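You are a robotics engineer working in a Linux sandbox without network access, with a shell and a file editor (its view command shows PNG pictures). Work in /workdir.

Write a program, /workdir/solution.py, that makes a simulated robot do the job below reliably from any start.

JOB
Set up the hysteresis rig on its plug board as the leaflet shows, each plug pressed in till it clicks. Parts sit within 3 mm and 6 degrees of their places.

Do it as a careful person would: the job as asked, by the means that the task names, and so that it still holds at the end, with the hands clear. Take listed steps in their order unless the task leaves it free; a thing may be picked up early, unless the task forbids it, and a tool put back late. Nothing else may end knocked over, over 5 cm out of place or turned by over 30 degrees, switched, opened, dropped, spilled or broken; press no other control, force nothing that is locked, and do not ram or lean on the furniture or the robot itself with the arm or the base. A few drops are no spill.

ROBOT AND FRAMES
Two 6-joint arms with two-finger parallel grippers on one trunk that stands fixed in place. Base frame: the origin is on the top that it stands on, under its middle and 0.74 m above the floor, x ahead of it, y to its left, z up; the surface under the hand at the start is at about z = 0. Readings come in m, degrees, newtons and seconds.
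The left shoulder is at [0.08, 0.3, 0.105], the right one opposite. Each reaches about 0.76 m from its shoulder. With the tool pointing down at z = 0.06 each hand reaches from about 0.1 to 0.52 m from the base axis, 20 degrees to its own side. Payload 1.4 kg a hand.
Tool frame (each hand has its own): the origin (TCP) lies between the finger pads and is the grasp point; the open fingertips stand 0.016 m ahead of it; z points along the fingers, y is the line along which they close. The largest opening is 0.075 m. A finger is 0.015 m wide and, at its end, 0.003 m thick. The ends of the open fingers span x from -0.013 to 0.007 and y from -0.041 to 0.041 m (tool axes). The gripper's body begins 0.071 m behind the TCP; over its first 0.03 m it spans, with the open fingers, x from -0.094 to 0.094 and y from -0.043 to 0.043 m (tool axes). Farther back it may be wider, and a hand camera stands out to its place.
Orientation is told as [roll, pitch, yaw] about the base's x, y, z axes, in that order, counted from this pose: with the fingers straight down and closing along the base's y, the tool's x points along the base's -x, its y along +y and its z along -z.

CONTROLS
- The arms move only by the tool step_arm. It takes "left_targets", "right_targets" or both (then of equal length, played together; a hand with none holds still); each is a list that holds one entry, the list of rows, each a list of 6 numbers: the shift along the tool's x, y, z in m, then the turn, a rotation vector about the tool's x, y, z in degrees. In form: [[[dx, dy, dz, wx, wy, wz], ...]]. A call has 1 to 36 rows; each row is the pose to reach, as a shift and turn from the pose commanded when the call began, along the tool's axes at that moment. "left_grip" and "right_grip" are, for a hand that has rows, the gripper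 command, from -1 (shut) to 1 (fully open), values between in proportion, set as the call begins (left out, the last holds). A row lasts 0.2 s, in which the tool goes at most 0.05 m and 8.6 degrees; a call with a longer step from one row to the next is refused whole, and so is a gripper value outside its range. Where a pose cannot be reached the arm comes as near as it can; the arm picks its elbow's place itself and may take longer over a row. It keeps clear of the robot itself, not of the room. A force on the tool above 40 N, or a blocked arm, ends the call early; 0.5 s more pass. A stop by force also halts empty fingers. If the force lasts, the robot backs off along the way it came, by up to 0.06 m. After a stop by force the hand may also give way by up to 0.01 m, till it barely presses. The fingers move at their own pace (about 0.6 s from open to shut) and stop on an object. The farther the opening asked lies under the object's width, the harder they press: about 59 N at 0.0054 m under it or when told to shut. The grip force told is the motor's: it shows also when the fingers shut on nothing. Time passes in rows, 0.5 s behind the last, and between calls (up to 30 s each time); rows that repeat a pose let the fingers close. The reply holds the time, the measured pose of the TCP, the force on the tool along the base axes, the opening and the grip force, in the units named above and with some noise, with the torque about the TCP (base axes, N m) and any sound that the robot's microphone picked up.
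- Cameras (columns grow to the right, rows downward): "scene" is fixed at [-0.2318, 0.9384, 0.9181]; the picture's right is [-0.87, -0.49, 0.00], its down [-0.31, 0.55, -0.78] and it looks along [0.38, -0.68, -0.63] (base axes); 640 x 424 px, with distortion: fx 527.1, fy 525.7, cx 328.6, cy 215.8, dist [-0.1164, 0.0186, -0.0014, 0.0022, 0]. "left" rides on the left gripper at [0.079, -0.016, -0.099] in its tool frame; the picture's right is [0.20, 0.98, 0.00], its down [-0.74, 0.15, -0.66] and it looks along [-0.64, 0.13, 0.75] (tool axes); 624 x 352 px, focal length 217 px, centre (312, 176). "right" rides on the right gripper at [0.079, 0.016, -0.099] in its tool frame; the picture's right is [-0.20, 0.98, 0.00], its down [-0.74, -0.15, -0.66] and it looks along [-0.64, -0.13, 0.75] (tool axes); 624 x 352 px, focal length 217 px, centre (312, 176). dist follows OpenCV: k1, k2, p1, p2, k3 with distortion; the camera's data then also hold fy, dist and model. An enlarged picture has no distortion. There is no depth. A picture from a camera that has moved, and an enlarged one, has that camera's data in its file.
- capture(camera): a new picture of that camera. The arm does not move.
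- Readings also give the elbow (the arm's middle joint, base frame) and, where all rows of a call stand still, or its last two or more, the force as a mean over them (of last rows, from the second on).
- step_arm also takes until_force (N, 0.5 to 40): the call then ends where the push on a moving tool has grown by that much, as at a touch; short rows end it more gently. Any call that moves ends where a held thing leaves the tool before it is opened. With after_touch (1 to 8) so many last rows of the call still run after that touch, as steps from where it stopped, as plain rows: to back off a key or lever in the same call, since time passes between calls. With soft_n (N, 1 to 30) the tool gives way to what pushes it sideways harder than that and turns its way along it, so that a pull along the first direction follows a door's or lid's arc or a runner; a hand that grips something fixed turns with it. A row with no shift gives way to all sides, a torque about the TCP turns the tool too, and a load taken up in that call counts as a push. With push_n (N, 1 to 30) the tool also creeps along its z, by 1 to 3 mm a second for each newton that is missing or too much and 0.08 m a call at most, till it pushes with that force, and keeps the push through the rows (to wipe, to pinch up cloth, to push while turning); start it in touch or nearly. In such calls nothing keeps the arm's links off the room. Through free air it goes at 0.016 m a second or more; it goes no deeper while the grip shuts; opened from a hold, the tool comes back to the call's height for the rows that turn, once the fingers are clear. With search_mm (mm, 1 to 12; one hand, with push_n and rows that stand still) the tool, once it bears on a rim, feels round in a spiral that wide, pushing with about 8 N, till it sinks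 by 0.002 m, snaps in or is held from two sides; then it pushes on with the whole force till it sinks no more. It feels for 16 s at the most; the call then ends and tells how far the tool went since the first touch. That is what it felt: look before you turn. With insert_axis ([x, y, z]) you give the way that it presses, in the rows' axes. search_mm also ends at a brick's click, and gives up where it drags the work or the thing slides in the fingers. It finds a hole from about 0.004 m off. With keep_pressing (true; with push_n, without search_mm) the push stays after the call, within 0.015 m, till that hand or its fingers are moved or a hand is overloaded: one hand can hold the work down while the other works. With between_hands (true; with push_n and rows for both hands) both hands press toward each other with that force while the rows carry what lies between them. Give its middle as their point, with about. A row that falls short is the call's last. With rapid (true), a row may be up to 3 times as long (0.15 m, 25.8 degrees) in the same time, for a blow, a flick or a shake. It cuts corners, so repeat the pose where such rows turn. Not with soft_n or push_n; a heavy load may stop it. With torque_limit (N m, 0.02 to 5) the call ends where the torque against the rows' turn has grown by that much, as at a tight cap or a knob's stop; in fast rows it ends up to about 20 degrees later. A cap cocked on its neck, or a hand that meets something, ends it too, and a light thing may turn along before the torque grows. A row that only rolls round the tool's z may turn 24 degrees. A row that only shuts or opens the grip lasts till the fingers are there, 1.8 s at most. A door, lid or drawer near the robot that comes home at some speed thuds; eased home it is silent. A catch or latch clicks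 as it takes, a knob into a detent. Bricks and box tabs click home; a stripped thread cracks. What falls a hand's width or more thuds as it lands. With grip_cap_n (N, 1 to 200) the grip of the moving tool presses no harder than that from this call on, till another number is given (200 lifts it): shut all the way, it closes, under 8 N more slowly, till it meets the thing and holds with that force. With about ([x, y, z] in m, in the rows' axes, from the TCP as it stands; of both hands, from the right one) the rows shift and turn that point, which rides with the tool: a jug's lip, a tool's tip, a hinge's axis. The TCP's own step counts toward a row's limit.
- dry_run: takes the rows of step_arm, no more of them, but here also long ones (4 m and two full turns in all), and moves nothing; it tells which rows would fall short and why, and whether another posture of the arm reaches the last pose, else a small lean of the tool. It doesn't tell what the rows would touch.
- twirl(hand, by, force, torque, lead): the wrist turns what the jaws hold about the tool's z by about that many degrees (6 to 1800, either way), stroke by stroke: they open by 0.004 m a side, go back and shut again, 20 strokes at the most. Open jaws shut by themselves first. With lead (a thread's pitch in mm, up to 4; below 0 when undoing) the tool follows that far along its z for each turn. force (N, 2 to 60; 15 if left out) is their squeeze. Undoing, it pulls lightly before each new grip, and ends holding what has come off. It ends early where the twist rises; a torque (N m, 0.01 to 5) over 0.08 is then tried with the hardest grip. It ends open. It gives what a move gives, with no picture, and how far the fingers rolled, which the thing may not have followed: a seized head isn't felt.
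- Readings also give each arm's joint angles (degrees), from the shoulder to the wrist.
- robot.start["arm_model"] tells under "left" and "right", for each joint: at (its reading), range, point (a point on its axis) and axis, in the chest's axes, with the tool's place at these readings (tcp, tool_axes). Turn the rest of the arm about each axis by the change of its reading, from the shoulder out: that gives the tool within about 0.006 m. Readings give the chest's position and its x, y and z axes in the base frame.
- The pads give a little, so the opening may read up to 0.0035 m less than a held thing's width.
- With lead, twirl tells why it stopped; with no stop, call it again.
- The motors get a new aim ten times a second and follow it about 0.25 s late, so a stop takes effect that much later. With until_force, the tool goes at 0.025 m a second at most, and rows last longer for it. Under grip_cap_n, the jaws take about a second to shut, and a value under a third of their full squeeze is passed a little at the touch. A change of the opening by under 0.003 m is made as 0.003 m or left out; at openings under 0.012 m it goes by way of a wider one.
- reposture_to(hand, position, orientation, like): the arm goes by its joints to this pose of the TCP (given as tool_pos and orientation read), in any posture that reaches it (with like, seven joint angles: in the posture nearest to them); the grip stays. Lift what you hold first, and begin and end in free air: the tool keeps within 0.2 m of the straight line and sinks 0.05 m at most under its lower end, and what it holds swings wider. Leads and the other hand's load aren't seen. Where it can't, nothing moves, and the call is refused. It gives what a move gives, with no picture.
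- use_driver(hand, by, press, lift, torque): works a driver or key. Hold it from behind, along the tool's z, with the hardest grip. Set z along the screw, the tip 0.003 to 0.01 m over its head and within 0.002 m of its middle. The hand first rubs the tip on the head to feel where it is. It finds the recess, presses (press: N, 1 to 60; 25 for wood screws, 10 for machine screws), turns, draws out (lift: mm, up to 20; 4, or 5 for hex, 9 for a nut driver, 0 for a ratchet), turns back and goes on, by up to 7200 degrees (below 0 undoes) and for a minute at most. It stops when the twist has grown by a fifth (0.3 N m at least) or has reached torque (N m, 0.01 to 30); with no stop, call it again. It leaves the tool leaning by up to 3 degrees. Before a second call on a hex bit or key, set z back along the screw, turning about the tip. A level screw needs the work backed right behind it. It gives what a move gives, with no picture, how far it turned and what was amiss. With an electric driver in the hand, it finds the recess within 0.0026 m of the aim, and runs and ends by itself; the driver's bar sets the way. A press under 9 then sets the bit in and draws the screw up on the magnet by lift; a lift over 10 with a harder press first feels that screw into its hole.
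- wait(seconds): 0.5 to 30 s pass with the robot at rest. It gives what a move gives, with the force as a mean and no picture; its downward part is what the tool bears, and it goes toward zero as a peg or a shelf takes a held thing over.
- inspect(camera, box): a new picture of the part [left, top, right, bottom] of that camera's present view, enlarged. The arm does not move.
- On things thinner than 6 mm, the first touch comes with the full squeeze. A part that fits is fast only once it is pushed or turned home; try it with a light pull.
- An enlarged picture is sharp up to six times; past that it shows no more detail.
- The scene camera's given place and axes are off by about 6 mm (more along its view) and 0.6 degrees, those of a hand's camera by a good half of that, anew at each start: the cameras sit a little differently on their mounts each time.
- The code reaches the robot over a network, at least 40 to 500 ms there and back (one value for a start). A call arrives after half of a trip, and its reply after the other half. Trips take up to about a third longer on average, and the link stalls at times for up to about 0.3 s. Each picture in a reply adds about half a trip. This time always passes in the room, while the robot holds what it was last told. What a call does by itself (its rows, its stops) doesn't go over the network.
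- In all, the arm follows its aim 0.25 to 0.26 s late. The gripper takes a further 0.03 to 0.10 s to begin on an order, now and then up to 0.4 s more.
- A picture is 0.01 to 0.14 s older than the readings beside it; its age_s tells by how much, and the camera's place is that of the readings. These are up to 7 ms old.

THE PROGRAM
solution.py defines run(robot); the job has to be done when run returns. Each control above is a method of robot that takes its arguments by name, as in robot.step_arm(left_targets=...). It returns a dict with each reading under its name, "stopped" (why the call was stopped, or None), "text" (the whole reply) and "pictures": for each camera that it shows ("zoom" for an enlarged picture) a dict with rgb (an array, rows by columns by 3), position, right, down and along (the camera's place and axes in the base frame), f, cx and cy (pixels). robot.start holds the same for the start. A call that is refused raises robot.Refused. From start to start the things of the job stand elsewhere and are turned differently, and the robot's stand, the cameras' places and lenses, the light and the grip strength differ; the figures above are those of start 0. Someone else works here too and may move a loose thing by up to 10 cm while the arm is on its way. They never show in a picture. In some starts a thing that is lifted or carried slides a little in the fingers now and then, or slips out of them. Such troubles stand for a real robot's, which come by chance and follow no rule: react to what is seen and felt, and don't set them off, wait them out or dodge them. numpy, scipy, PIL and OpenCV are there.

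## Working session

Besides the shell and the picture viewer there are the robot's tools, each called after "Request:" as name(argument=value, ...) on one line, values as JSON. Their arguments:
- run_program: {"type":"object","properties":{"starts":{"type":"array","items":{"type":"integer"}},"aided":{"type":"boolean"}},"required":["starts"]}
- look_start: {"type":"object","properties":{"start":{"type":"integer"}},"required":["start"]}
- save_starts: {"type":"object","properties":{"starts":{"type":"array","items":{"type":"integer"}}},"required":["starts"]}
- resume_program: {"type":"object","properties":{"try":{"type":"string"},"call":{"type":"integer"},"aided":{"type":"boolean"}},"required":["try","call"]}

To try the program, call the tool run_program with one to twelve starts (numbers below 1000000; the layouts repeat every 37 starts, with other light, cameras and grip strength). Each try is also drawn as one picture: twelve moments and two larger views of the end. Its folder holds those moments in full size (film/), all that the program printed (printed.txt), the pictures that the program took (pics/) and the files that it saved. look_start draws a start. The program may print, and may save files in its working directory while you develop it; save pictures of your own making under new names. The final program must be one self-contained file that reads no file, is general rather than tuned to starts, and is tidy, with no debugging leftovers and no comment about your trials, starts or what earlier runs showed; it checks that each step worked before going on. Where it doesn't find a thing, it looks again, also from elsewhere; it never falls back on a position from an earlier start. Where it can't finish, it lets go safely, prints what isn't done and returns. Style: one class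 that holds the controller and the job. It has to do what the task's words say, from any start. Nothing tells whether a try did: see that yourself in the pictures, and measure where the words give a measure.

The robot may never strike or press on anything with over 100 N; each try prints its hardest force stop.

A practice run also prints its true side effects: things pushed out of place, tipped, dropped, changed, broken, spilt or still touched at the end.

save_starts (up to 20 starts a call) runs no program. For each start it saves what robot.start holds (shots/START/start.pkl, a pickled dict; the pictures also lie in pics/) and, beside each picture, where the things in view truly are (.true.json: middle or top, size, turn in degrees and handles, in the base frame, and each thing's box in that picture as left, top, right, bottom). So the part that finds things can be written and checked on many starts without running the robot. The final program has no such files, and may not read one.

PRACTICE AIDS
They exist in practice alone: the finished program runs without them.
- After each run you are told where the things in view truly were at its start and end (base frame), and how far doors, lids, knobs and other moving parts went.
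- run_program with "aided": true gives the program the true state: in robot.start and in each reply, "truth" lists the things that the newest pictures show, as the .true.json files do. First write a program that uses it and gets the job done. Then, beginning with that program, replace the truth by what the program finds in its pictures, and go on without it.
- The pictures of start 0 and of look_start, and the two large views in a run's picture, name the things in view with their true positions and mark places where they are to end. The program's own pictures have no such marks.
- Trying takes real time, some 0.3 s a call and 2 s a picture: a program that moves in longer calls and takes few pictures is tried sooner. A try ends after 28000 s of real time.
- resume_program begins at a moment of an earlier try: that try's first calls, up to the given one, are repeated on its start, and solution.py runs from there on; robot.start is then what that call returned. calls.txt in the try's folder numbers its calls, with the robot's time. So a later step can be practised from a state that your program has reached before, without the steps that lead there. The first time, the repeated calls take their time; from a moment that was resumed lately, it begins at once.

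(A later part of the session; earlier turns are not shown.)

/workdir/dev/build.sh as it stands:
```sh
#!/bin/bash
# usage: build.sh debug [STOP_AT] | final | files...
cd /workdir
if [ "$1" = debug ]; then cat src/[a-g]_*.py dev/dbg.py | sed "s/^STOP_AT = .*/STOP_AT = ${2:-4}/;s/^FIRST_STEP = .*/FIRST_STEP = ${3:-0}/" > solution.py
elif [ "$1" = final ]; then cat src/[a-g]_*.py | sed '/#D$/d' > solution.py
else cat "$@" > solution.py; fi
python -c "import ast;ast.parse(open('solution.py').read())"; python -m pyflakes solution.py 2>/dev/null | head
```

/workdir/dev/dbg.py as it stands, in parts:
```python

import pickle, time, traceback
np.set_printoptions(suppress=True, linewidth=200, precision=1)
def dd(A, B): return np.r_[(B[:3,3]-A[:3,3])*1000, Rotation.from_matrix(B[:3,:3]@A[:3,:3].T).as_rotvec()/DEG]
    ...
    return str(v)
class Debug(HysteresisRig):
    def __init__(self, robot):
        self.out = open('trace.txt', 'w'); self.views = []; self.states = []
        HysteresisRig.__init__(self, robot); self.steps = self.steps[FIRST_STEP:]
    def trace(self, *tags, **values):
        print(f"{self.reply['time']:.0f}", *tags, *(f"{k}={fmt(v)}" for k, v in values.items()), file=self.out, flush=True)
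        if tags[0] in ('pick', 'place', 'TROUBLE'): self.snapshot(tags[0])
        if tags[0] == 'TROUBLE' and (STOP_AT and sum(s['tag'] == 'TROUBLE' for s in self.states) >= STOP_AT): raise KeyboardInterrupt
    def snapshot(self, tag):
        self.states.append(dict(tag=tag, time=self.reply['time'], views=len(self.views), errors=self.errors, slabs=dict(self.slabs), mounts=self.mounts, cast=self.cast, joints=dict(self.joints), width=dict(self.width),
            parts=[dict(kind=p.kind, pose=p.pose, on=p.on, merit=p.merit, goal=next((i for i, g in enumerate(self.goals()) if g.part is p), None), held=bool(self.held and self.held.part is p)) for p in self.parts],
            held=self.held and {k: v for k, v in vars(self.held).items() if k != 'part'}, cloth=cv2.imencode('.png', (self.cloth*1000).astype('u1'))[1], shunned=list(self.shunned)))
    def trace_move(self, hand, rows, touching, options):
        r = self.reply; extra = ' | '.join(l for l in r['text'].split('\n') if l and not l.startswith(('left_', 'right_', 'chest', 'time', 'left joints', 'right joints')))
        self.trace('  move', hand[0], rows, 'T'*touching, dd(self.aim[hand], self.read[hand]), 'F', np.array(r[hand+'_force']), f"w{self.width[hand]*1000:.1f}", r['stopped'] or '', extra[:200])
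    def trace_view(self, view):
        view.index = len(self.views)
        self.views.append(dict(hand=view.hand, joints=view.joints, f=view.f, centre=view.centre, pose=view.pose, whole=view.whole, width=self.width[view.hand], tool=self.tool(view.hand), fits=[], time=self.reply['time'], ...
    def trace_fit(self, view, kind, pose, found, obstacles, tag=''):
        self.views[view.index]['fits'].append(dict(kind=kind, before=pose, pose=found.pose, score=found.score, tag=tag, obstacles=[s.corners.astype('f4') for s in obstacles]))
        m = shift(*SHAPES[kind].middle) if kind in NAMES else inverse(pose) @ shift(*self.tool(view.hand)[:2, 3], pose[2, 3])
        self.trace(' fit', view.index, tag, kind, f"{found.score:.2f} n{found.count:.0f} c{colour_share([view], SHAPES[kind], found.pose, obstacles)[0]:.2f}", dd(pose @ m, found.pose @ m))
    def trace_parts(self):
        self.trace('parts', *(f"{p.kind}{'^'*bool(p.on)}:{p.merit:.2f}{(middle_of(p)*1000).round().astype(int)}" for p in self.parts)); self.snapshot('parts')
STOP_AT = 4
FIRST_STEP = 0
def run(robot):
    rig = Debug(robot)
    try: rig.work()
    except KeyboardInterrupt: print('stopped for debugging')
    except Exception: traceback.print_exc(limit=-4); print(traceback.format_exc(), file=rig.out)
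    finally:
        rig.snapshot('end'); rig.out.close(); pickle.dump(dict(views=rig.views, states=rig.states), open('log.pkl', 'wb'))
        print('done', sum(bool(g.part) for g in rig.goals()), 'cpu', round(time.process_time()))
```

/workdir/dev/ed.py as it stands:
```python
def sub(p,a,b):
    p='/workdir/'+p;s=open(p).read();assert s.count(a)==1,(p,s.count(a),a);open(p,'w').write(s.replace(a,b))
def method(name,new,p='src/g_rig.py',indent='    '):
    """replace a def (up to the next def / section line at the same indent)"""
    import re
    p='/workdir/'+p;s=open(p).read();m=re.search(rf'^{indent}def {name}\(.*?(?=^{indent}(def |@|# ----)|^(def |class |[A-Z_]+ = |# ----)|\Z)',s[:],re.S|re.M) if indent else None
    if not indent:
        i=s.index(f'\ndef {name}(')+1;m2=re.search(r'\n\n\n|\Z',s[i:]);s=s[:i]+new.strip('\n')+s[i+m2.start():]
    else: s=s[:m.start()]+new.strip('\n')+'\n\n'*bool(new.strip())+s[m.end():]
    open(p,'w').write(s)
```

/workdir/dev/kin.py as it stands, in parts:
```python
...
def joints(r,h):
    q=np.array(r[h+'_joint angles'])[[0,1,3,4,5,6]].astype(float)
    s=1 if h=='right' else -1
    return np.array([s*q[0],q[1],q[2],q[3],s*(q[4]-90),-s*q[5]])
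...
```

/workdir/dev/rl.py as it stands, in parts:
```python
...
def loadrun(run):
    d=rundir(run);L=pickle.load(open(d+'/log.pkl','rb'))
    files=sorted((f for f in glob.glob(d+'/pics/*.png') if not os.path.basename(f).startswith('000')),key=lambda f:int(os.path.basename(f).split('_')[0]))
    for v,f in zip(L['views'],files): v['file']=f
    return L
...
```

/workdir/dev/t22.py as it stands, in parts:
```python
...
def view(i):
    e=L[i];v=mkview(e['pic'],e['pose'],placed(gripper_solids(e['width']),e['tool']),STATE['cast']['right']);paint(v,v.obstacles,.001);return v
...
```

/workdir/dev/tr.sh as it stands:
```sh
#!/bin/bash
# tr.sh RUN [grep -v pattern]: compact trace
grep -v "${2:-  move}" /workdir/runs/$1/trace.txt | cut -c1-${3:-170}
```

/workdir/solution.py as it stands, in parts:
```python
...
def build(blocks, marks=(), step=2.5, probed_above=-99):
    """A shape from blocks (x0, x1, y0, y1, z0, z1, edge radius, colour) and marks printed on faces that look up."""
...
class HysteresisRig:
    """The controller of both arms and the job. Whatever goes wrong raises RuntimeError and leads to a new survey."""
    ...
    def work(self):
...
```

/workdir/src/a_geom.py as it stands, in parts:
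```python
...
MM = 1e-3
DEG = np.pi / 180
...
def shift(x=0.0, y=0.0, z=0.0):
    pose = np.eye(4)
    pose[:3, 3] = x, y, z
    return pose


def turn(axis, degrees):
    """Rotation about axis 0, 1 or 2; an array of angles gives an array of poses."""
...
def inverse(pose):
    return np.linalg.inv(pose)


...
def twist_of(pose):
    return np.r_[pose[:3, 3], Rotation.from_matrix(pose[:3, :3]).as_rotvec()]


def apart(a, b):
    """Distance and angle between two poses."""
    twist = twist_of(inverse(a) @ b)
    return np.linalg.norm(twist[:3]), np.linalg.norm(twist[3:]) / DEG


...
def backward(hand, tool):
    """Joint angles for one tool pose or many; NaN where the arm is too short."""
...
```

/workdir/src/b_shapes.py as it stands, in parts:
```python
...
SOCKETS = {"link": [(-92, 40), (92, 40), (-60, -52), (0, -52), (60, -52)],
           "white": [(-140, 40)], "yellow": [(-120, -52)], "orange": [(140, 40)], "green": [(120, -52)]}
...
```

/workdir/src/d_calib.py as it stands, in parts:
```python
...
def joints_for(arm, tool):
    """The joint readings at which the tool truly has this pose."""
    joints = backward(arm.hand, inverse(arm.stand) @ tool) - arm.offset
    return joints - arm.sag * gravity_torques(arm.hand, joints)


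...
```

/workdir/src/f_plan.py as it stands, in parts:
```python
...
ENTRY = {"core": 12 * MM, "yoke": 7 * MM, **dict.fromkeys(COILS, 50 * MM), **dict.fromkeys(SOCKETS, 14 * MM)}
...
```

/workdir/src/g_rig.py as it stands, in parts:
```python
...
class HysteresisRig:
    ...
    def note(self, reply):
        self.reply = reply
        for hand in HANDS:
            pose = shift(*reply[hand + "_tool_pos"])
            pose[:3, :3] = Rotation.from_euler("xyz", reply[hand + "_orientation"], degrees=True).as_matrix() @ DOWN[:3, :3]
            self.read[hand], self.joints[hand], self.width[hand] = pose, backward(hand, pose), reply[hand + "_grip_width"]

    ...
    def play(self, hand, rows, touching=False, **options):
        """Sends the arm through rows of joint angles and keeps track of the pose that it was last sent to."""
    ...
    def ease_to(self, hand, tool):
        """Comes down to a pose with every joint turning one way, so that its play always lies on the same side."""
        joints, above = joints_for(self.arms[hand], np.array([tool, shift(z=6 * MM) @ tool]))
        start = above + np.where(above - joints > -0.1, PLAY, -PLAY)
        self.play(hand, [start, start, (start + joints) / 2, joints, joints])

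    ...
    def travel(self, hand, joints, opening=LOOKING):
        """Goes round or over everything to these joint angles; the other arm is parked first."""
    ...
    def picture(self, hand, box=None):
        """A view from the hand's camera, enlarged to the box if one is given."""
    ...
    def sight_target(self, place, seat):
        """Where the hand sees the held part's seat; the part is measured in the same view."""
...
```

```bash
cd /workdir && for s in 1 3 5; do echo == $s; bash dev/tr.sh 018_start$s "  move\| fit\|line up\| check\| parts" 150; done
```

```text
== 1
81 pick link hand=right cost=2.37 tool=[ 286 -440   44] z[ 0.  -0.3 -1. ] x[ 0.   1.  -0.3] width=0.036 gap=0.007 on=block
105 place link cost=1.03 on=board goal=True pose=[411   0  26] z[0. 0. 1.] x[ 0.1 -1.   0. ] tool=[412  -5  50] z[-0.   0.3 -1. ] x[ 0.1 -1.  -0.3]
120 feel height=6 lag=5.69
124 ring height=6 lag=5.59
127 ring height=6 lag=5.39
127 rim error=0.64 off=[ 0.5  2.3 13.4  0.4  0.6 -0.3]
137 feel height=6 lag=6.61
140 ring height=6 lag=6.31
143 ring height=6 lag=6.41
143 rim error=0.206 off=[-0.1  2.3 13.8  0.3  0.6 -0.3]
151 feel height=6 lag=6.52
154 ring height=6 lag=6.72
157 ring height=6 lag=6.62
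157 rim error=0.0732 off=[ 0.4  2.8 13.9  0.2  0.5 -0.2]
168 feel height=6 lag=6.24
171 ring height=6 lag=6.34
174 ring height=6 lag=6.24
174 rim error=0.0664 off=[ 0.9  2.8 13.9  0.1  0.8  0.1]
176 TROUBLE the link plug does not go in
258 place link cost=3.08 on=board goal=True pose=[411   0  26] z[0. 0. 1.] x[ 0.1 -1.   0. ] tool=[412  -4  50] z[-0.   0.2 -1. ] x[ 0.1 -1.  -0.2]
288 feel height=6 lag=6.24
291 ring height=6 lag=6.54
294 ring height=6 lag=6.44
294 rim error=-0.0423 off=[-0.2  3.8 14.   0.6  0.8 -0. ]
305 feel height=6 lag=6.32
308 ring height=6 lag=6.42
312 ring height=6 lag=6.42
312 rim error=-0.0214 off=[ 0.6  2.5 14.   0.4  0.4 -0.1]
322 feel height=6 lag=6.93
326 ring height=6 lag=6.73
329 ring height=6 lag=6.73
329 rim error=0.0587 off=[ 1.3  2.2 13.9  0.6  0.7 -0.3]
340 feel height=6 lag=6.32
343 ring height=6 lag=6.32
346 ring height=6 lag=6.22
346 rim error=0.0356 off=[ 0.9  2.6 14.   0.5  0.5 -0.3]
348 TROUBLE the link plug does not go in
459 TROUBLE a part had to be put aside
== 3
72 pick link hand=right cost=2.37 tool=[ 407 -351   44] z[ 0.   0.3 -1. ] x[-0.  -1.  -0.3] width=0.036 gap=0.007 on=block
96 place link cost=1.03 on=board goal=True pose=[397  13  26] z[0. 0. 1.] x[0.1 1.  0. ] tool=[396   7  52] z[ 0.   0.3 -1. ] x[-0.1 -1.  -0.3]
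108 feel height=6 lag=5.61
111 ring height=6 lag=5.61
114 ring height=6 lag=2.11
118 press depth=17 clicked=True force=[-0.5 -0.1 13. ] lag=10.4
122 placed link on=board goal=True clicked=True miss=[ 0.2  0.   0.5  0.  -0.   0.4]
122 pick link hand=right cost=2.3 tool=[ 278 -295   44] z[-0. -0. -1.] x[-1.  0.  0.] width=0.018 gap=0.007 on=block
133 place link cost=1 on=board goal=True pose=[305 -12  26] z[0. 0. 1.] x[0.1 1.  0. ] tool=[305 -11  51] z[ 0. -0. -1.] x[-1.   0.1 -0. ]
143 feel height=6 lag=0.866
146 press depth=13 clicked=True force=[ 1.5  0.7 15.4] lag=8.06
149 placed link on=board goal=True clicked=True miss=[-0.3  0.2 -0.1  0.2 -0.2 -0. ]
149 pick link hand=right cost=2.3 tool=[ 342 -349   45] z[-0.  0. -1.] x[-1.  0.  0.] width=0.018 gap=0.007 on=block
160 place link cost=1 on=board goal=True pose=[ 383 -171   26] z[0. 0. 1.] x[0.1 1.  0. ] tool=[ 381 -170   51] z[ 0. -0. -1.] x[-1.   0.1 -0. ]
170 feel height=6 lag=7.03
173 ring height=6 lag=6.93
176 ring height=6 lag=7.03
176 rim error=-0.903 off=[-0.6 -0.4 14.9 -0.3 -0.4 -0.3]
184 feel height=6 lag=2.76
192 press depth=26 clicked=False force=[ 4.6  0.1 36.2] lag=15.6
195 placed link on=board goal=True clicked=True miss=[-0.1  0.2  0.  -0.  -0.1 -0.1]
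195 pick link hand=right cost=9.35 tool=[ 409 -482   18] z[ 0.3  0.6 -0.7] x[-0.3 -0.6 -0.7] width=0.036 gap=0.0045 on=None
209 place link cost=6.29 on=block goal=False pose=[ 409 -298   20] z[0. 0. 1.] x[0. 1. 0.] tool=[ 411 -308   49] z[ 0.   0.7 -0.7] x[0.  0.7 0.7]
223 feel height=6 lag=3.1
227 placed link on=block goal=False clicked=False miss=[-1.4  0.1 -0.1 -0.1 -0.4 -0.2]
227 pick link hand=right cost=2.3 tool=[ 410 -300   44] z[ 0.  0. -1.] x[-1.  0. -0.] width=0.018 gap=0.007 on=block
238 place link cost=1 on=board goal=True pose=[299 -71  26] z[0. 0. 1.] x[0.1 1.  0. ] tool=[300 -71  50] z[ 0. -0. -1.] x[-1.   0.1 -0. ]
246 feel height=6 lag=2.32
249 press depth=13 clicked=True force=[ 3.5  1.  20. ] lag=7.62
253 placed link on=board goal=True clicked=True miss=[-0.2  0.2 -0.5  0.2 -0.1 -0.1]
253 pick link hand=right cost=9.58 tool=[ 484 -346   21] z[ 0.3 -0.2 -0.9] x[-0.8  0.4 -0.4] width=0.036 gap=0.007 on=None
274 place link cost=7.26 on=None goal=False pose=[ 438 -474    9] z[-0.5 -0.8  0. ] x[0. 0. 1.] tool=[ 433 -482   21] z[-0.2 -0.3 -0.9] x[ 0.5  0.8 -0
286 pick link hand=right cost=5.26 tool=[ 424 -494   18] z[ 0.4  0.6 -0.7] x[-0.4 -0.6 -0.7] width=0.036 gap=0.0045 on=None
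303 place link cost=1.29 on=board goal=True pose=[ 294 -131   26] z[0. 0. 1.] x[-0.1 -1.   0. ] tool=[ 294 -139   52] z[ 0.1  0.7 -0.7] x[0.1 0.7 0.7]
316 feel height=6 lag=4.87
320 ring height=6 lag=4.97
323 ring height=6 lag=3.07
324 press depth=9 clicked=True force=[ -2.7 -14.8  13.3] lag=6.15
328 placed link on=board goal=True clicked=True miss=[ 0.4  0.3  1.  -0.  -0.   0. ]
328 pick white hand=right cost=3.25 tool=[ 342 -398   41] z[ 0.  -0.3 -1. ] x[ 0.   1.  -0.3] width=0.036 gap=0.007 on=block
339 place white cost=1.9 on=board goal=True pose=[403  58  26] z[0. 0. 1.] x[-0.1 -1.   0. ] tool=[402  57  46] z[ 0.   0.3 -1. ] x[-0.1 -0.9 -0.3]
348 TROUBLE the fuse plug does not show in the fingers
423 place white cost=3.9 on=board goal=True pose=[400  58  26] z[0. 0. 1.] x[-0.1 -1.   0. ] tool=[399  57  46] z[ 0.   0.3 -1. ] x[-0.1 -0.9 -0.3]
441 TROUBLE the fuse plug does not show in the fingers
544 TROUBLE a part had to be put aside
== 5
75 pick link hand=right cost=5.28 tool=[ 352 -300   46] z[ 0.   0.5 -0.9] x[-0.  -0.9 -0.5] width=0.036 gap=0.007 on=block
109 place link cost=2.15 on=board goal=True pose=[402 106  26] z[0. 0. 1.] x[-0.  1.  0.] tool=[404  99  52] z[-0.   0.5 -0.9] x[ 0.  -0.9 -0.5]
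124 feel height=6 lag=5.63
127 ring height=6 lag=5.63
130 ring height=6 lag=5.43
130 rim error=1.48 off=[ 1.4 -2.9 12.5  0.6 -1.2 -0.2]
139 feel height=6 lag=6.68
142 ring height=6 lag=6.58
146 ring height=6 lag=6.48
146 rim error=0.252 off=[-0.  -2.6 13.7  0.4 -1.6 -0.5]
155 feel height=6 lag=6.55
158 ring height=6 lag=6.55
161 ring height=6 lag=6.35
161 rim error=-0.181 off=[ 0.3 -2.3 14.2  0.6 -1.6 -0.4]
171 feel height=6 lag=6.71
174 ring height=6 lag=6.51
177 ring height=6 lag=6.61
177 rim error=-0.158 off=[ 1.7 -3.3 14.2 -0.  -8.7 -1. ]
180 TROUBLE the link plug does not go in
256 place link cost=4.01 on=board goal=True pose=[402 106  26] z[0. 0. 1.] x[-0.  1.  0.] tool=[403  99  52] z[ 0.   0.5 -0.9] x[ 0.  -0.9 -0.5]
286 feel height=6 lag=6.77
290 ring height=6 lag=6.97
293 ring height=6 lag=6.87
293 rim error=-0.133 off=[ 3.4 -6.6 14.1 -0.7 -1.6 -0.2]
303 feel height=6 lag=6.79
306 ring height=6 lag=6.79
309 ring height=6 lag=7.19
309 rim error=-0.0218 off=[ 3.3 -6.  14.  -0.6 -1.5 -0.3]
320 feel height=6 lag=6.74
323 ring height=6 lag=6.14
326 ring height=6 lag=2.74
330 press depth=17 clicked=True force=[-1.4 -3.7 12.5] lag=11.3
334 placed link on=board goal=True clicked=True miss=[-0.1 -0.5  0.9  0.3 -0.2 -0. ]
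334 pick link hand=right cost=2.37 tool=[ 418 -291   44] z[-0.  -0.3 -1. ] x[ 0.   1.  -0.3] width=0.036 gap=0.007 on=block
348 place link cost=1.03 on=board goal=True pose=[314  71  26] z[0. 0. 1.] x[ 0. -1.  0.] tool=[315  64  50] z[-0.   0.3 -1. ] x[ 0.  -1.  -0.3]
365 feel height=6 lag=2.65
368 press depth=13 clicked=True force=[ 0.8  0.3 13. ] lag=6.65
372 placed link on=board goal=True clicked=True miss=[-0.1  0.4 -0.1 -0.1 -0.   0.5]
372 pick link hand=right cost=5.1 tool=[ 187 -378   18] z[ 0.6  0.3 -0.7] x[-0.6 -0.3 -0.7] width=0.036 gap=0.0045 on=None
386 TROUBLE the fingers do not get round the link plug
388 TROUBLE the arm fell short
```

```bash
cd /workdir && awk '$1>=105 && $1<=160' runs/018_start1/trace.txt | cut -c1-150
```

```text
105   move r 4  [ 1.2  0.5 -2.6 -0.2 -0.   0. ] F [-0.5  0.  -1.7] w35.0  
105  fit 57 held(-0.00) link 0.61 n70 c0.93 [ 0.1 -0.   0.1 -0.1  0.1  0. ]
105 place link cost=1.03 on=board goal=True pose=[411   0  26] z[0. 0. 1.] x[ 0.1 -1.   0. ] tool=[412  -5  50] z[-0.   0.3 -1. ] x[ 0.1 -1.  -0.3]
112   move r 29  [-0.3 -1.8  2.3  0.  -0.2 -0.3] F [-5.8 -3.7 -2. ] w35.0  
112  fit 58 held(-0.01) link 0.57 n65 c1.00 [-0.  -0.1 -0.1  0.1  0.1 -0. ]
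112  fit 58  board 0.71 n121 c1.00 [ 1.4  0.   0.5  0.1  0.1 -0. ]
115   move r 5  [-0.6 -1.1 -1.5 -0.6 -0.   0.2] F [3.3 4.1 0.8] w35.0  
115  fit 59 held(0.00) link 0.62 n79 c1.00 [ 0.   0.   0.   0.2 -0.1 -0. ]
115  fit 59  board 0.70 n114 c1.00 [ 1.8 -0.9  1.   0.1  0.  -0.3]
115 line up distance=1.44 angle=0.32
117   move r 5  [-0.2 -0.1 -1.3 -0.2 -0.   0.3] F [ 0.  -0.4 -0.5] w35.0  
117  fit 60 held(-0.01) link 0.62 n75 c1.00 [-0.  -0.  -0.   0.1  0.  -0.1]
117  fit 60  board 0.71 n115 c1.00 [ 0.7 -0.5  1.2  0.1  0.1 -0.1]
117 line up distance=0.322 angle=0.161
119   move r 5  [ 0.3 -0.1 -0.  -0.2  0.2  0.3] F [2.2 2.  1.3] w35.0  
120   move r 4 T [ 0.1 -0.2  5.7 -0.   0.   0.3] F [ 3.5  1.9 10.6] w35.0  
120 feel height=6 lag=5.69
124   move r 13 T [-1.1  0.8  5.6  0.3 -0.1  0.1] F [-4.3 -3.9  5.9] w35.0  
124 ring height=6 lag=5.59
127   move r 13 T [-1.5  1.2  5.4  0.4 -0.2 -0.1] F [-3.5 -3.4  7.9] w35.0  
127 ring height=6 lag=5.39
127  fit 61 held(-0.02) link 0.62 n66 c1.00 [0.  0.  0.  0.1 0.  0.1]
127  fit 61  board 0.71 n111 c1.00 [-1.5  1.4 -0.6 -0.1  0.2  0.2]
127 rim error=0.64 off=[ 0.5  2.3 13.4  0.4  0.6 -0.3]
129   move r 3  [-0.6  1.2  0.4  0.5 -0.2 -0.1] F [-3.1 -3.8 -2. ] w35.0  
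129  fit 62 held(0.03) link 0.53 n64 c1.00 [-0.  -0.   0.   0.3 -0.1  0.2]
129  fit 62  board 0.70 n120 c1.00 [-0.1  0.6  0.7  0.   0.1  0.1]
131   move r 5  [-1.1 -0.1 -2.4 -0.3  0.3  0.2] F [ 4.6  3.9 -0.1] w35.0  
131  fit 63 held(-0.01) link 0.63 n80 c1.00 [-0.  -0.  -0.1  0.1  0.  -0. ]
131  fit 63  board 0.69 n112 c1.00 [ 1.3 -1.2  1.4  0.1  0.  -0.3]
131 line up distance=2.16 angle=0.302
133   move r 5  [-0.4 -0.2  1.1 -0.  -0.2  0.1] F [-4.9 -3.4 -2.3] w35.0  
133  fit 64 held(-0.04) link 0.61 n68 c1.00 [ 0.   0.   0.   0.1  0.1 -0. ]
133  fit 64  board 0.70 n115 c1.00 [ 0.3 -0.8  0.5  0.   0.1 -0.1]
133 line up distance=0.944 angle=0.226
135   move r 5  [-0.6 -0.8  1.2 -0.   0.  -0. ] F [-1.6 -0.9  0.5] w35.0  
137   move r 4 T [ 0.1  0.   6.6  0.2 -0.1 -0.1] F [ 2.8  2.4 12.5] w35.0  
137 feel height=6 lag=6.61
140   move r 13 T [-0.7  1.   6.3  0.4 -0.2  0.1] F [-4.7 -4.4  8.6] w35.0  
140 ring height=6 lag=6.31
143   move r 13 T [-0.5  1.   6.4  0.7 -0.1  0. ] F [ 2.5  1.3 12.1] w35.0  
143 ring height=6 lag=6.41
143  fit 65 held(-0.00) link 0.63 n80 c1.00 [-0.  -0.   0.  -0.  -0.  -0.1]
143  fit 65  board 0.68 n115 c1.00 [-0.7  0.5 -1.  -0.1  0.2  0.1]
143 rim error=0.206 off=[-0.1  2.3 13.8  0.3  0.6 -0.3]
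145   move r 3  [ 0.4  1.6  1.1  0.6 -0.2 -0.2] F [-1.3 -1.5 -1.6] w35.0  
145  fit 66 held(-0.02) link 0.54 n66 c1.00 [-0.1  0.   0.1  0.3 -0.1  0.1]
145  fit 66  board 0.70 n120 c1.00 [-0.1  0.1  0.7  0.   0.1  0.1]
147   move r 5  [ 0.7  0.6 -0.3 -0.4 -0.   0. ] F [-3.6 -2.3 -1.7] w35.0  
147  fit 67 held(-0.08) link 0.69 n67 c1.00 [ 0.1 -0.  -0.1 -0.   0.2 -0.1]
147  fit 67  board 0.72 n114 c1.00 [ 0.8 -0.6  0.5  0.1  0.1 -0.2]
147 line up distance=0.985 angle=0.238
149   move r 5  [-0.1 -0.5 -2.  -0.4  0.1  0.2] F [3.7 2.5 0.7] w35.0  
151   move r 4 T [ 0.3 -0.6  6.5  0.3 -0.3 -0.2] F [ 2.3  2.4 12.3] w35.0  
151 feel height=6 lag=6.52
154   move r 13 T [ 0.  -0.1  6.7  0.5 -0.3  0.2] F [2.3 1.8 9.6] w35.0  
154 ring height=6 lag=6.72
157   move r 13 T [-0.2  0.3  6.6  0.6 -0.1  0.1] F [-3.8 -3.8  6.8] w35.0  
157 ring height=6 lag=6.62
157  fit 68 held(-0.06) link 0.63 n69 c1.00 [ 0.  -0.  -0.  -0.1  0.  -0.1]
157  fit 68  board 0.68 n116 c1.00 [-0.8  0.6 -0.8 -0.1  0.2  0.1]
157 rim error=0.0732 off=[ 0.4  2.8 13.9  0.2  0.5 -0.2]
159   move r 3  [-0.6  1.4 -0.1  0.4  0.   0.1] F [-1.7 -2.1 -0.7] w35.0  
159  fit 69 held(-0.03) link 0.57 n65 c1.00 [-0.1  0.   0.1  0.2 -0.1  0.2]
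159  fit 69  board 0.71 n118 c1.00 [-0.8  0.9  0.7 -0.   0.   0.2]
```

```bash
cd /workdir && export OMP_NUM_THREADS=1 && cat dev/lib.py | head -30; cat > dev/c1.py <<'E'
exec(open('/workdir/dev/rl.py').read())
L=loadrun(sys.argv[1]);a,b=int(sys.argv[2]),int(sys.argv[3])
allseats=[shift(x*MM,y*MM,.026) for x,y in sum(SOCKETS.values(),[])]
for k in range(a,b):
    e=L['views'][k];fs={f['kind']:f for f in e['fits']}
    pl=next((f for f in e['fits'] if f['kind'] in SOCKETS),None)
    if 'board' not in fs or pl is None: continue
    B=fs['board']['pose'];P=pl['pose']
    s=min((B@s for s in allseats),key=lambda s:apart(s,P)[0])
    if (inverse(s)@P)[0,0]<0:s=s@turn(2,180)
    tip=P@shift(z=-.014)
    print(k,round(e['time']),'tip-seat(world)',(tip[:3,3]-s[:3,3])*1e3,'rot',twist_of(inverse(s)@P)[3:]/DEG,'seat',s[:3,3]*1e3,'tip',tip[:3,3]*1e3,'j',e['joints'])
E
python dev/c1.py 018_start1 57 76
```

```text
import sys,pickle,glob,time,os,json
for f in sorted(glob.glob('/workdir/src/[a-z]_*.py')): exec(compile(open(f).read(),f,'exec'))
np.set_printoptions(suppress=True,linewidth=170,precision=2)
def campose(p):
    u,_,v=np.linalg.svd(np.c_[p['right'],p['down'],p['along']]);T=shift(*p['position']);T[:3,:3]=u@v;return T
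def mkview(p,pose=None,obst=(),cast=np.ones(3)):
    im=p['rgb']
    return Record(image=cv2.GaussianBlur(im,(0,0),.6),blurred=cv2.GaussianBlur(im,(0,0),1.8),f=p['f'],centre=np.array([p['cx'],p['cy']])-.5,pose=campose(p) if pose is None else pose,obstacles=list(obst),labels=labelled(im,cast))
LC=np.array([(170,190,150),(255,255,255),(0,0,0),(110,160,200),(0,230,240),(0,120,255),(0,160,0),(0,0,220),(230,40,0),(120,0,120)],np.uint8)
def dd(A,B): return np.r_[(B[:3,3]-A[:3,3])*1000,Rotation.from_matrix(B[:3,:3]@A[:3,:3].T).as_rotvec()/DEG]
def draw(v,items,S=2,gamma=1,obst=(),pose=None):
    im=cv2.resize((255*(v.image[...,::-1]/255.)**gamma).astype('u1'),None,fx=S,fy=S,interpolation=cv2.INTER_CUBIC)
    for sh,T in items:
        f=features(v,sh,T,list(obst)+v.obstacles);px,_=project(v,carry(inverse(v.pose)@T,f.point))
        for p,k in zip(px,f.kind): cv2.circle(im,tuple(np.round(((p+.5)*S-.5)*16).astype(int)),16,[(255,0,255),(255,255,0),(0,255,0),(0,0,255)][int(k)],-1,cv2.LINE_AA,4)
    return im
def mont(ims,cols,name=None):
    h=max(i.shape[0] for i in ims);w=max(i.shape[1] for i in ims)
    o=np.zeros(((len(ims)+cols-1)//cols*h,cols*w,3),np.uint8)
    for k,i in enumerate(ims): o[k//cols*h:k//cols*h+i.shape[0],k%cols*w:k%cols*w+i.shape[1]]=i
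    if name: cv2.imwrite('/workdir/viz/'+name+'.png',o)
    return o
def tune(make,p,groups,rounds=2,steps=(-1.5,-1,-.6,-.3,0,.3,.6,1,1.5),tol=.35,prior=None,slack=None,only=None):
    """groups: list of [views,pose,obst]"""
    p=dict(p)
    def score(sh,refit):
        tot=0;n=0
        for g in groups:
            T=g[1]
            if refit: T=g[1]=fit(g[0],sh,T,stiffness(20,10) if prior is None else prior,(2,1,.7),g[2],slack).pose
58 112 tip-seat(world) [ 0.3  -2.14 19.4 ] rot [ 0.35 -0.11 -0.2 ] seat [412.89  -0.3   26.53] tip [413.18  -2.44  45.93] j [ 39.23  42.2   54.72  73.37 -13.2   52.82]
59 115 tip-seat(world) [ 0.51 -0.8   1.95] rot [ 0.1  -0.57  0.52] seat [413.97  -1.18  26.98] tip [414.48  -1.98  28.93] j [ 39.34  43.03  57.15  70.8  -12.9   53.23]
60 117 tip-seat(world) [ 1.75 -0.33  2.51] rot [ 0.07 -0.17  0.27] seat [413.82  -1.24  27.25] tip [415.56  -1.57  29.77] j [ 39.17  43.24  56.6   71.04 -13.16  53.19]
61 127 tip-seat(world) [ 2.46 -0.19 -0.65] rot [ 0.44  0.56 -0.34] seat [412.01   0.46  25.45] tip [414.47   0.27  24.8 ] j [ 39.35  42.45  59.12  68.73 -13.26  52.58]
62 129 tip-seat(world) [ 3.09  0.17 10.9 ] rot [ 0.4   0.7  -0.18] seat [412.6    0.27  26.66] tip [415.69   0.44  37.55] j [ 39.29  43.31  54.85  72.21 -13.28  52.64]
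63 131 tip-seat(world) [-0.53  0.92  0.81] rot [-0.26 -0.35  0.51] seat [413.98  -1.22  27.37] tip [413.45  -0.3   28.18] j [ 39.63  44.13  55.5   71.9  -12.79  52.78]
64 133 tip-seat(world) [ 1.89 -0.19  5.84] rot [0.26 0.09 0.11] seat [413.63  -1.39  26.52] tip [415.52  -1.57  32.36] j [ 39.39  43.6   55.49  71.87 -12.65  52.66]
65 143 tip-seat(world) [ 2.35  0.37 -0.21] rot [ 0.33  0.63 -0.29] seat [412.79  -0.44  25.03] tip [415.14  -0.07  24.81] j [ 39.4   43.26  57.81  69.63 -12.99  52.47]
66 145 tip-seat(world) [ 3.26  1.13 10.98] rot [ 0.28  0.77 -0.2 ] seat [413.   -0.6  26.7] tip [416.26   0.53  37.68] j [ 39.36  44.09  53.49  73.14 -12.98  52.51]
67 147 tip-seat(world) [1.94 0.61 3.8 ] rot [-0.14 -0.62  0.11] seat [413.81  -1.33  26.56] tip [415.75  -0.71  30.36] j [ 39.72  45.06  53.4   73.23 -12.03  52.47]
68 157 tip-seat(world) [ 2.82 -0.13 -0.08] rot [ 0.23  0.55 -0.17] seat [412.68  -0.31  25.2 ] tip [415.5   -0.44  25.12] j [ 39.46  43.47  57.4   69.96 -12.77  52.6 ]
69 159 tip-seat(world) [2.52 0.2  9.59] rot [0.14 0.59 0.03] seat [412.22   0.22  26.71] tip [414.75   0.42  36.3 ] j [ 39.58  44.02  53.93  73.04 -12.75  52.61]
70 162 tip-seat(world) [1.34 1.74 5.23] rot [ 0.31 -0.34 -0.01] seat [413.89  -1.29  26.58] tip [415.23   0.45  31.82] j [ 39.89  44.63  53.85  72.81 -11.93  52.22]
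71 164 tip-seat(world) [ 0.94 -1.84  1.32] rot [-0.15 -0.53 -0.01] seat [413.94  -1.36  27.32] tip [414.88  -3.21  28.65] j [ 39.51  44.36  55.04  72.39 -12.15  52.7 ]
72 174 tip-seat(world) [ 2.86 -0.53 -0.07] rot [0.13 0.77 0.05] seat [413.27  -1.2   25.52] tip [416.14  -1.73  25.45] j [ 39.17  43.53  57.24  70.22 -13.08  53.07]
```

```bash
cd /workdir && export OMP_NUM_THREADS=1 && python - <<'E'
exec(open('dev/ed.py').read())
p='dev/dbg.py'
sub(p,'import pickle, time, traceback','import pickle, time, traceback, zlib, base64')
sub(p,'''class Debug(HysteresisRig):
    def __init__(self, robot):
        self.out = open('trace.txt', 'w'); self.views = []; self.states = []
        HysteresisRig.__init__(self, robot); self.steps = self.steps[FIRST_STEP:]
''','''class Counted:
    def __init__(self, robot): self.r, self.start, self.Refused, self.n = robot, robot.start, robot.Refused, 0
    def __getattr__(self, name):
        def call(**kw):
            reply = getattr(self.r, name)(**kw); self.n += 1; return reply
        return call
RESUME = None
class Debug(HysteresisRig):
    def __init__(self, robot):
        self.out = open('trace.txt', 'w'); self.views = []; self.states = []; robot = Counted(robot)
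        if RESUME:
            vars(self).update(pickle.loads(zlib.decompress(base64.b85decode(RESUME)))); self.robot = robot; robot.n = self.calls; self.resumed = True; self.snapshot('resume')
        else: HysteresisRig.__init__(self, robot); self.steps = self.steps[FIRST_STEP:]
    def save(self, tag):
        self.calls = self.robot.n
        d = {k: v for k, v in vars(self).items() if k not in ('robot', 'out', 'views', 'states')}; d['reply'] = {k: v for k, v in self.reply.items() if k not in ('pictures', 'truth')}
        d['lens'] = {h: {**l, 'rgb': np.zeros(l['rgb'].shape, 'u1')} for h, l in self.lens.items()}
        open(f'snap_{self.calls}.z', 'wb').write(zlib.compress(pickle.dumps(d), 1)); print(f"{self.reply['time']:.0f} SNAP {self.calls} {tag}", file=self.out)
    def transfer(self, goals): self.save('transfer'); return HysteresisRig.transfer(self, goals)
    def insert(self, place, *a): self.place = place; self.save('insert'); return HysteresisRig.insert(self, place, *a)
    def survey(self):
        if vars(self).pop('resumed', False): return
        self.save('survey'); return HysteresisRig.survey(self)
    def recover(self):
        if 'resumed' not in vars(self): HysteresisRig.recover(self)
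''')
sub(p,"        view.index = len(self.views)\n","        view.index = len(self.views)\n        if not view.whole and len(self.slabs): self.trace('  pict', view.index, view.hand[0], dd(self.aim[view.hand], self.read[view.hand]))\n")
sub(p,"    try: rig.work()","    try: globals().get('experiment', Debug.work)(rig)")
E
cat > dev/resume.sh <<'E'
#!/bin/bash
# resume.sh RUN CALL [STOP_AT] [experiment file]: builds a debug solution that starts from that snapshot
cd /workdir; bash dev/build.sh debug ${3:-2}
python - <<P
import base64
s=open('solution.py').read().replace('RESUME = None','RESUME = '+repr(base64.b85encode(open('runs/$1/snap_$2.z','rb').read())))
open('solution.py','w').write(s+'\n'+(open('$4').read() if '$4' else ''))
print(len(s))
P
E
sed -i 's/grep -v "${2:-  move}"/grep -v "${2:-  move\\|  pict}"/' dev/tr.sh
cat > dev/x7.py <<'E'
def experiment(rig):
    rig.survey()
    goals = [g for g in rig.steps[0] if not g.part]
    def stop(place, heights):
        rig.place = place; rig.save('insert'); raise KeyboardInterrupt
    rig.insert = stop
    del rig.insert
    Debug.insert = lambda self, place, h: (setattr(self, 'place', place), self.save('insert'), (_ for _ in ()).throw(KeyboardInterrupt))
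    while True: rig.transfer(goals)
E
bash dev/build.sh debug 1; cat dev/x7.py >> solution.py
```

```text
(no output)
```

Request:
run_program(starts=[1,5])

```text
start 1: the program ran to its end; ended at 107 s after 85 calls; force stops 0; side effects: loop link1 is still touched; picture: runs/019_start1/film.png
truly, at the start (base frame, m): plug board middle [0.38, -0.094, 0.019], turned -86.0 degrees; ferrite core middle [0.446, 0.119, 0.043], turned 159.0 degrees; red coil middle [0.363, 0.267, 0.028], turned 80.0 degrees; blue coil middle [0.285, 0.288, 0.025], turned 87.0 degrees; ferrite yoke middle [0.245, 0.182, 0.019], turned 134.0 degrees; fuse plug middle [0.355, -0.442, 0.027], turned -90.0 degrees; yellow resistor plug middle [0.289, -0.39, 0.027], turned -90.0 degrees; orange resistor plug middle [0.352, -0.284, 0.009], turned -115.0 degrees; capacitor plug middle [0.42, -0.282, 0.009], turned -103.0 degrees; link plug middle [0.289, -0.338, 0.027], turned -90.0 degrees; link plug middle [0.289, -0.442, 0.027], turned -90.0 degrees; link plug middle [0.264, -0.517, 0.009], turned -75.0 degrees; link plug middle [0.421, -0.39, 0.027], turned -90.0 degrees; link plug middle [0.502, -0.325, 0.009], turned 4.0 degrees; plug block middle [0.355, -0.39, 0.01], turned -90.0 degrees; coil board middle [0.355, 0.19, 0.004], turned -90.0 degrees
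truly, at the end (base frame, m): plug board middle [0.38, -0.094, 0.019], turned -86.0 degrees; ferrite core middle [0.446, 0.119, 0.043], turned 159.0 degrees; red coil middle [0.363, 0.267, 0.028], turned 80.0 degrees; blue coil middle [0.285, 0.288, 0.025], turned 87.0 degrees; ferrite yoke middle [0.245, 0.182, 0.019], turned 134.0 degrees; fuse plug middle [0.355, -0.442, 0.027], turned -90.0 degrees; yellow resistor plug middle [0.289, -0.39, 0.027], turned -90.0 degrees; orange resistor plug middle [0.352, -0.284, 0.009], turned -115.0 degrees; capacitor plug middle [0.42, -0.282, 0.009], turned -103.0 degrees; link plug middle [0.289, -0.338, 0.027], turned -90.0 degrees; link plug middle [0.29, -0.442, 0.056], turned -90.0 degrees; link plug middle [0.264, -0.517, 0.009], turned -75.0 degrees; link plug middle [0.421, -0.39, 0.027], turned -90.0 degrees; link plug middle [0.502, -0.325, 0.009], turned 4.0 degrees; plug block middle [0.355, -0.39, 0.01], turned -90.0 degrees; blue t-shirt middle [0.287, 0.473, 0.044], its own corners (two of the hem, then the upper outer ends) [[0.193, 0.464, 0.003], [0.297, 0.491, 0.002], [0.206, 0.344, 0.012], [0.218, 0.532, 0.001]], the middle of its top edge [0.397, 0.44, 0.005], 12% lying open
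stopped for debugging
done 0 cpu 20

start 5: the program ran to its end; ended at 112 s after 85 calls; force stops 0; side effects: loop link2 is still touched; picture: runs/019_start5/film.png
truly, at the start (base frame, m): plug board middle [0.364, 0.017, 0.019], turned -88.0 degrees; ferrite core middle [0.427, 0.338, 0.043], turned -150.0 degrees; red coil middle [0.423, 0.252, 0.028], turned 73.0 degrees; blue coil middle [0.348, 0.337, 0.028], turned -92.0 degrees; ferrite yoke middle [0.259, 0.323, 0.022], turned -57.0 degrees; fuse plug middle [0.355, -0.342, 0.027], turned -90.0 degrees; yellow resistor plug middle [0.289, -0.29, 0.027], turned -90.0 degrees; orange resistor plug middle [0.421, -0.238, 0.027], turned -90.0 degrees; capacitor plug middle [0.245, -0.188, 0.009], turned 176.0 degrees; link plug middle [0.23, -0.253, 0.009], turned 89.0 degrees; link plug middle [0.207, -0.369, 0.009], turned 115.0 degrees; link plug middle [0.355, -0.29, 0.027], turned -90.0 degrees; link plug middle [0.421, -0.29, 0.027], turned -90.0 degrees; link plug middle [0.303, -0.411, 0.009], turned -155.0 degrees; plug block middle [0.355, -0.29, 0.01], turned -90.0 degrees; coil board middle [0.342, 0.295, 0.004], turned -92.0 degrees
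truly, at the end (base frame, m): plug board middle [0.364, 0.017, 0.019], turned -88.0 degrees; ferrite core middle [0.427, 0.338, 0.043], turned -150.0 degrees; red coil middle [0.423, 0.252, 0.028], turned 73.0 degrees; blue coil middle [0.348, 0.337, 0.028], turned -92.0 degrees; ferrite yoke middle [0.259, 0.323, 0.022], turned -57.0 degrees; fuse plug middle [0.355, -0.342, 0.027], turned -90.0 degrees; yellow resistor plug middle [0.289, -0.29, 0.027], turned -90.0 degrees; orange resistor plug middle [0.421, -0.238, 0.027], turned -90.0 degrees; capacitor plug middle [0.245, -0.188, 0.009], turned 176.0 degrees; link plug middle [0.23, -0.253, 0.009], turned 89.0 degrees; link plug middle [0.207, -0.369, 0.009], turned 115.0 degrees; link plug middle [0.356, -0.289, 0.059], turned -90.0 degrees; link plug middle [0.421, -0.29, 0.027], turned -90.0 degrees; link plug middle [0.303, -0.411, 0.009], turned -155.0 degrees; plug block middle [0.355, -0.29, 0.01], turned -90.0 degrees; blue t-shirt middle [0.287, 0.573, 0.044], its own corners (two of the hem, then the upper outer ends) [[0.193, 0.564, 0.003], [0.297, 0.591, 0.002], [0.206, 0.444, 0.012], [0.218, 0.632, 0.001]], the middle of its top edge [0.397, 0.54, 0.005], 12% lying open
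stopped for debugging
done 0 cpu 29
```

```bash
cd /workdir && export OMP_NUM_THREADS=1 && grep SNAP runs/019_start*/trace.txt; cat > dev/x8.py <<'E'
def truth(rig, reply):
    t = reply['truth']; pl = max((e for e in t if 'plug' in e['name'] and 'board' not in e['name'] and 'block' not in e['name']), key=lambda e: e['middle'][2]); return pl
def experiment(rig):
    place = rig.place; hand = rig.held.hand; kind = rig.held.part.kind
    seat, above = inverse(rig.slabs[place.on]) @ place.pose, shift(z=ENTRY[kind] + 0.018)
    rig.travel(hand, joints_for(rig.arms[hand], place.pose @ above @ rig.held.grasp))
    r = rig.robot.capture(camera=hand); print(r['truth'][:2] if isinstance(r['truth'], list) else r['truth'])
    target = rig.sight_target(place, seat)
    for k in range(3):
        rig.ease_to(hand, target @ shift(z=.02) @ rig.held.grasp)
        for j in range(3):
            rig.picture(hand, [300, 150, 404, 209])
        for j in range(4):
            rig.note(rig.robot.wait(seconds=0.5)); rig.trace('  wait', dd(rig.aim[hand], rig.read[hand]), rig.joints[hand] - backward(hand, rig.aim[hand]), 'F', np.array(rig.reply[hand + '_force']))
        for j in range(3):
            rig.play(hand, [backward(hand, rig.aim[hand])] * 3, True)
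E
bash dev/resume.sh 019_start1 85 2 dev/x8.py
```

```text
runs/019_start1/trace.txt:0 SNAP 0 survey
runs/019_start1/trace.txt:81 SNAP 75 transfer
runs/019_start1/trace.txt:107 SNAP 85 insert
runs/019_start5/trace.txt:0 SNAP 0 survey
runs/019_start5/trace.txt:75 SNAP 75 transfer
runs/019_start5/trace.txt:112 SNAP 85 insert
300767
```

Request:
resume_program(try="019_start1", call=85, aided=true)

```text
start 1: the program ran to its end; ended at 147 s after 36 calls; force stops 0; side effects: loop link1 is still touched; picture: runs/020_start1/film.png
truly, at the start (base frame, m): plug board middle [0.38, -0.094, 0.019], turned -86.0 degrees; ferrite core middle [0.446, 0.119, 0.043], turned 159.0 degrees; red coil middle [0.363, 0.267, 0.028], turned 80.0 degrees; blue coil middle [0.285, 0.288, 0.025], turned 87.0 degrees; ferrite yoke middle [0.245, 0.182, 0.019], turned 134.0 degrees; fuse plug middle [0.355, -0.442, 0.027], turned -90.0 degrees; yellow resistor plug middle [0.289, -0.39, 0.027], turned -90.0 degrees; orange resistor plug middle [0.352, -0.284, 0.009], turned -115.0 degrees; capacitor plug middle [0.42, -0.282, 0.009], turned -103.0 degrees; link plug middle [0.289, -0.338, 0.027], turned -90.0 degrees; link plug middle [0.289, -0.442, 0.027], turned -90.0 degrees; link plug middle [0.264, -0.517, 0.009], turned -75.0 degrees; link plug middle [0.421, -0.39, 0.027], turned -90.0 degrees; link plug middle [0.502, -0.325, 0.009], turned 4.0 degrees; plug block middle [0.355, -0.39, 0.01], turned -90.0 degrees; coil board middle [0.355, 0.19, 0.004], turned -90.0 degrees
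truly, at the end (base frame, m): plug board middle [0.38, -0.094, 0.019], turned -86.0 degrees; ferrite core middle [0.446, 0.119, 0.043], turned 159.0 degrees; red coil middle [0.363, 0.267, 0.028], turned 80.0 degrees; blue coil middle [0.285, 0.288, 0.025], turned 87.0 degrees; ferrite yoke middle [0.245, 0.182, 0.019], turned 134.0 degrees; fuse plug middle [0.355, -0.442, 0.027], turned -90.0 degrees; yellow resistor plug middle [0.289, -0.39, 0.027], turned -90.0 degrees; orange resistor plug middle [0.352, -0.284, 0.009], turned -115.0 degrees; capacitor plug middle [0.42, -0.282, 0.009], turned -103.0 degrees; link plug middle [0.289, -0.338, 0.027], turned -90.0 degrees; link plug middle [0.414, -0.001, 0.051], turned 94.0 degrees; link plug middle [0.264, -0.517, 0.009], turned -75.0 degrees; link plug middle [0.421, -0.39, 0.027], turned -90.0 degrees; link plug middle [0.502, -0.325, 0.009], turned 4.0 degrees; blue t-shirt middle [0.287, 0.473, 0.044], its own corners (two of the hem, then the upper outer ends) [[0.193, 0.464, 0.003], [0.297, 0.491, 0.002], [0.206, 0.344, 0.012], [0.218, 0.532, 0.001]], the middle of its top edge [0.397, 0.44, 0.005], 12% lying open; coil board middle [0.355, 0.19, 0.004], turned -90.0 degrees
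[{'name': 'plug board', 'centre': [0.38, -0.094, 0.019], 'size': [0.33, 0.19, 0.038], 'yaw': -86.0, 'tilt': 0, 'foot_top_z': [0.0, 0.038]}, {'name': 'ferrite core', 'centre': [0.446, 0.119, 0.043], 'size': [0.088, 0.02, 0.07], 'yaw': 159.0, 'tilt': 0, 'foot_top_z': [0.008, 0.078]}]
done 0 cpu 4
```

```bash
cd /workdir && cut -c1-150 runs/020_start1/trace.txt
```

```text
114   move r 29  [ 0.9 -2.   2.  -0.2 -0.5 -0. ] F [-3.6 -2.2 -1.1] w35.0  
114   pict 0 r [ 2.7 -1.5  1.5 -0.2 -0.4 -0. ]
114  fit 0 held(0.03) link 0.50 n63 c1.00 [-0.  -0.  -0.   0.2  0.1  0.1]
114  fit 0  board 0.70 n122 c1.00 [ 1.8 -0.6  1.3  0.1  0.1 -0.1]
117   move r 5  [-0.8 -1.3 -2.6 -0.7 -0.2  0.3] F [ 2.   2.  -0.7] w35.0  
117   pict 1 r [ 1.5 -1.2 -1.8 -0.6 -0.2  0.2]
117   pict 2 r [ 1.5 -1.2 -1.8 -0.6 -0.2  0.2]
117   pict 3 r [ 1.5 -1.2 -1.8 -0.6 -0.2  0.2]
119   wait [-0.5 -1.  -2.  -0.5 -0.2  0.2] [ 0.1 -0.1  0.6 -0.3  0.5  0.2] F [ 1.7  1.1 -0.1]
120   wait [-0.5 -1.  -1.9 -0.5 -0.2  0.2] [ 0.1 -0.1  0.6 -0.2  0.5  0.2] F [ 1.4  2.1 -1.4]
121   wait [-0.5 -1.  -1.9 -0.5 -0.2  0.2] [ 0.1 -0.1  0.6 -0.2  0.5  0.2] F [2.1 0.7 0.1]
122   wait [-0.5 -1.  -1.9 -0.5 -0.2  0.2] [ 0.1 -0.1  0.6 -0.2  0.5  0.2] F [ 0.9  0.1 -0.1]
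123   move r 3 T [-0.5 -1.  -1.8 -0.4 -0.2  0.2] F [1.4 1.7 0. ] w35.0  
125   move r 3 T [-0.5 -1.  -1.8 -0.4 -0.2  0.2] F [ 1.7  1.4 -0.5] w35.0  
126   move r 3 T [-0.5 -1.  -1.8 -0.4 -0.2  0.2] F [ 1.1  1.3 -0.4] w35.0  
128   move r 5  [ 0.3 -0.4  1.8 -0.2 -0.   0.2] F [-0.9 -0.9  0.4] w35.0  
128   pict 4 r [ 1.9 -0.5  1.  -0.3 -0.   0.1]
128   pict 5 r [ 1.9 -0.5  1.  -0.3 -0.   0.1]
128   pict 6 r [ 1.9 -0.5  1.  -0.3 -0.   0.1]
129   wait [ 0.2 -0.4  1.2 -0.1 -0.   0.2] [-0.   0.1 -0.5  0.5  0.1  0.2] F [-0.8 -1.4  0.8]
130   wait [ 0.2 -0.4  1.2 -0.1  0.1  0.2] [-0.   0.2 -0.7  0.7  0.   0.2] F [-1.6 -0.8  1. ]
132   wait [ 0.2 -0.4  1.1 -0.1  0.1  0.2] [-0.   0.2 -0.7  0.7  0.   0.2] F [-0.8 -0.4  0.1]
133   wait [ 0.2 -0.4  1.  -0.1  0.1  0.2] [-0.   0.2 -0.7  0.6  0.   0.2] F [-1.9 -1.4 -0.4]
134   move r 3 T [ 0.2 -0.4  1.  -0.1  0.1  0.2] F [-1.1  0.1  0.2] w35.0  
135   move r 3 T [ 0.2 -0.4  0.9 -0.1  0.1  0.2] F [-1.2 -0.5  1. ] w35.0  
137   move r 3 T [ 0.2 -0.4  0.9 -0.1  0.1  0.2] F [-1.8 -0.2 -0.1] w35.0  
138   move r 5  [-1.8 -1.3 -1.6 -0.1  0.3  0. ] F [4.2 3.1 0.2] w35.0  
138   pict 7 r [ 0.9 -0.8 -1.5 -0.2  0.1 -0. ]
138   pict 8 r [ 0.9 -0.8 -1.5 -0.2  0.1 -0. ]
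138   pict 9 r [ 0.8 -0.8 -1.5 -0.2  0.1 -0. ]
140   wait [-1.3 -1.  -1.2 -0.1  0.2  0. ] [-0.  -0.3  0.7 -0.2 -0.1  0. ] F [2.7 2.9 1.1]
141   wait [-1.3 -1.1 -1.2 -0.1  0.2  0. ] [-0.  -0.3  0.7 -0.3 -0.1  0. ] F [3.2 2.8 0.9]
142   wait [-1.3 -1.1 -1.2 -0.1  0.2  0. ] [-0.  -0.3  0.7 -0.3 -0.1  0. ] F [2.7 2.8 0.9]
144   wait [-1.3 -1.1 -1.2 -0.1  0.2  0. ] [-0.  -0.3  0.7 -0.3 -0.1  0. ] F [2.3 2.4 0. ]
145   move r 3 T [-1.4 -1.1 -1.2 -0.1  0.2  0. ] F [1.8 2.4 1.4] w35.0  
146   move r 3 T [-1.4 -1.1 -1.1 -0.1  0.2  0. ] F [2.5 1.5 0.7] w35.0  
147   move r 3 T [-1.4 -1.1 -1.1 -0.1  0.2  0. ] F [2.1 1.9 0.3] w35.0  
```

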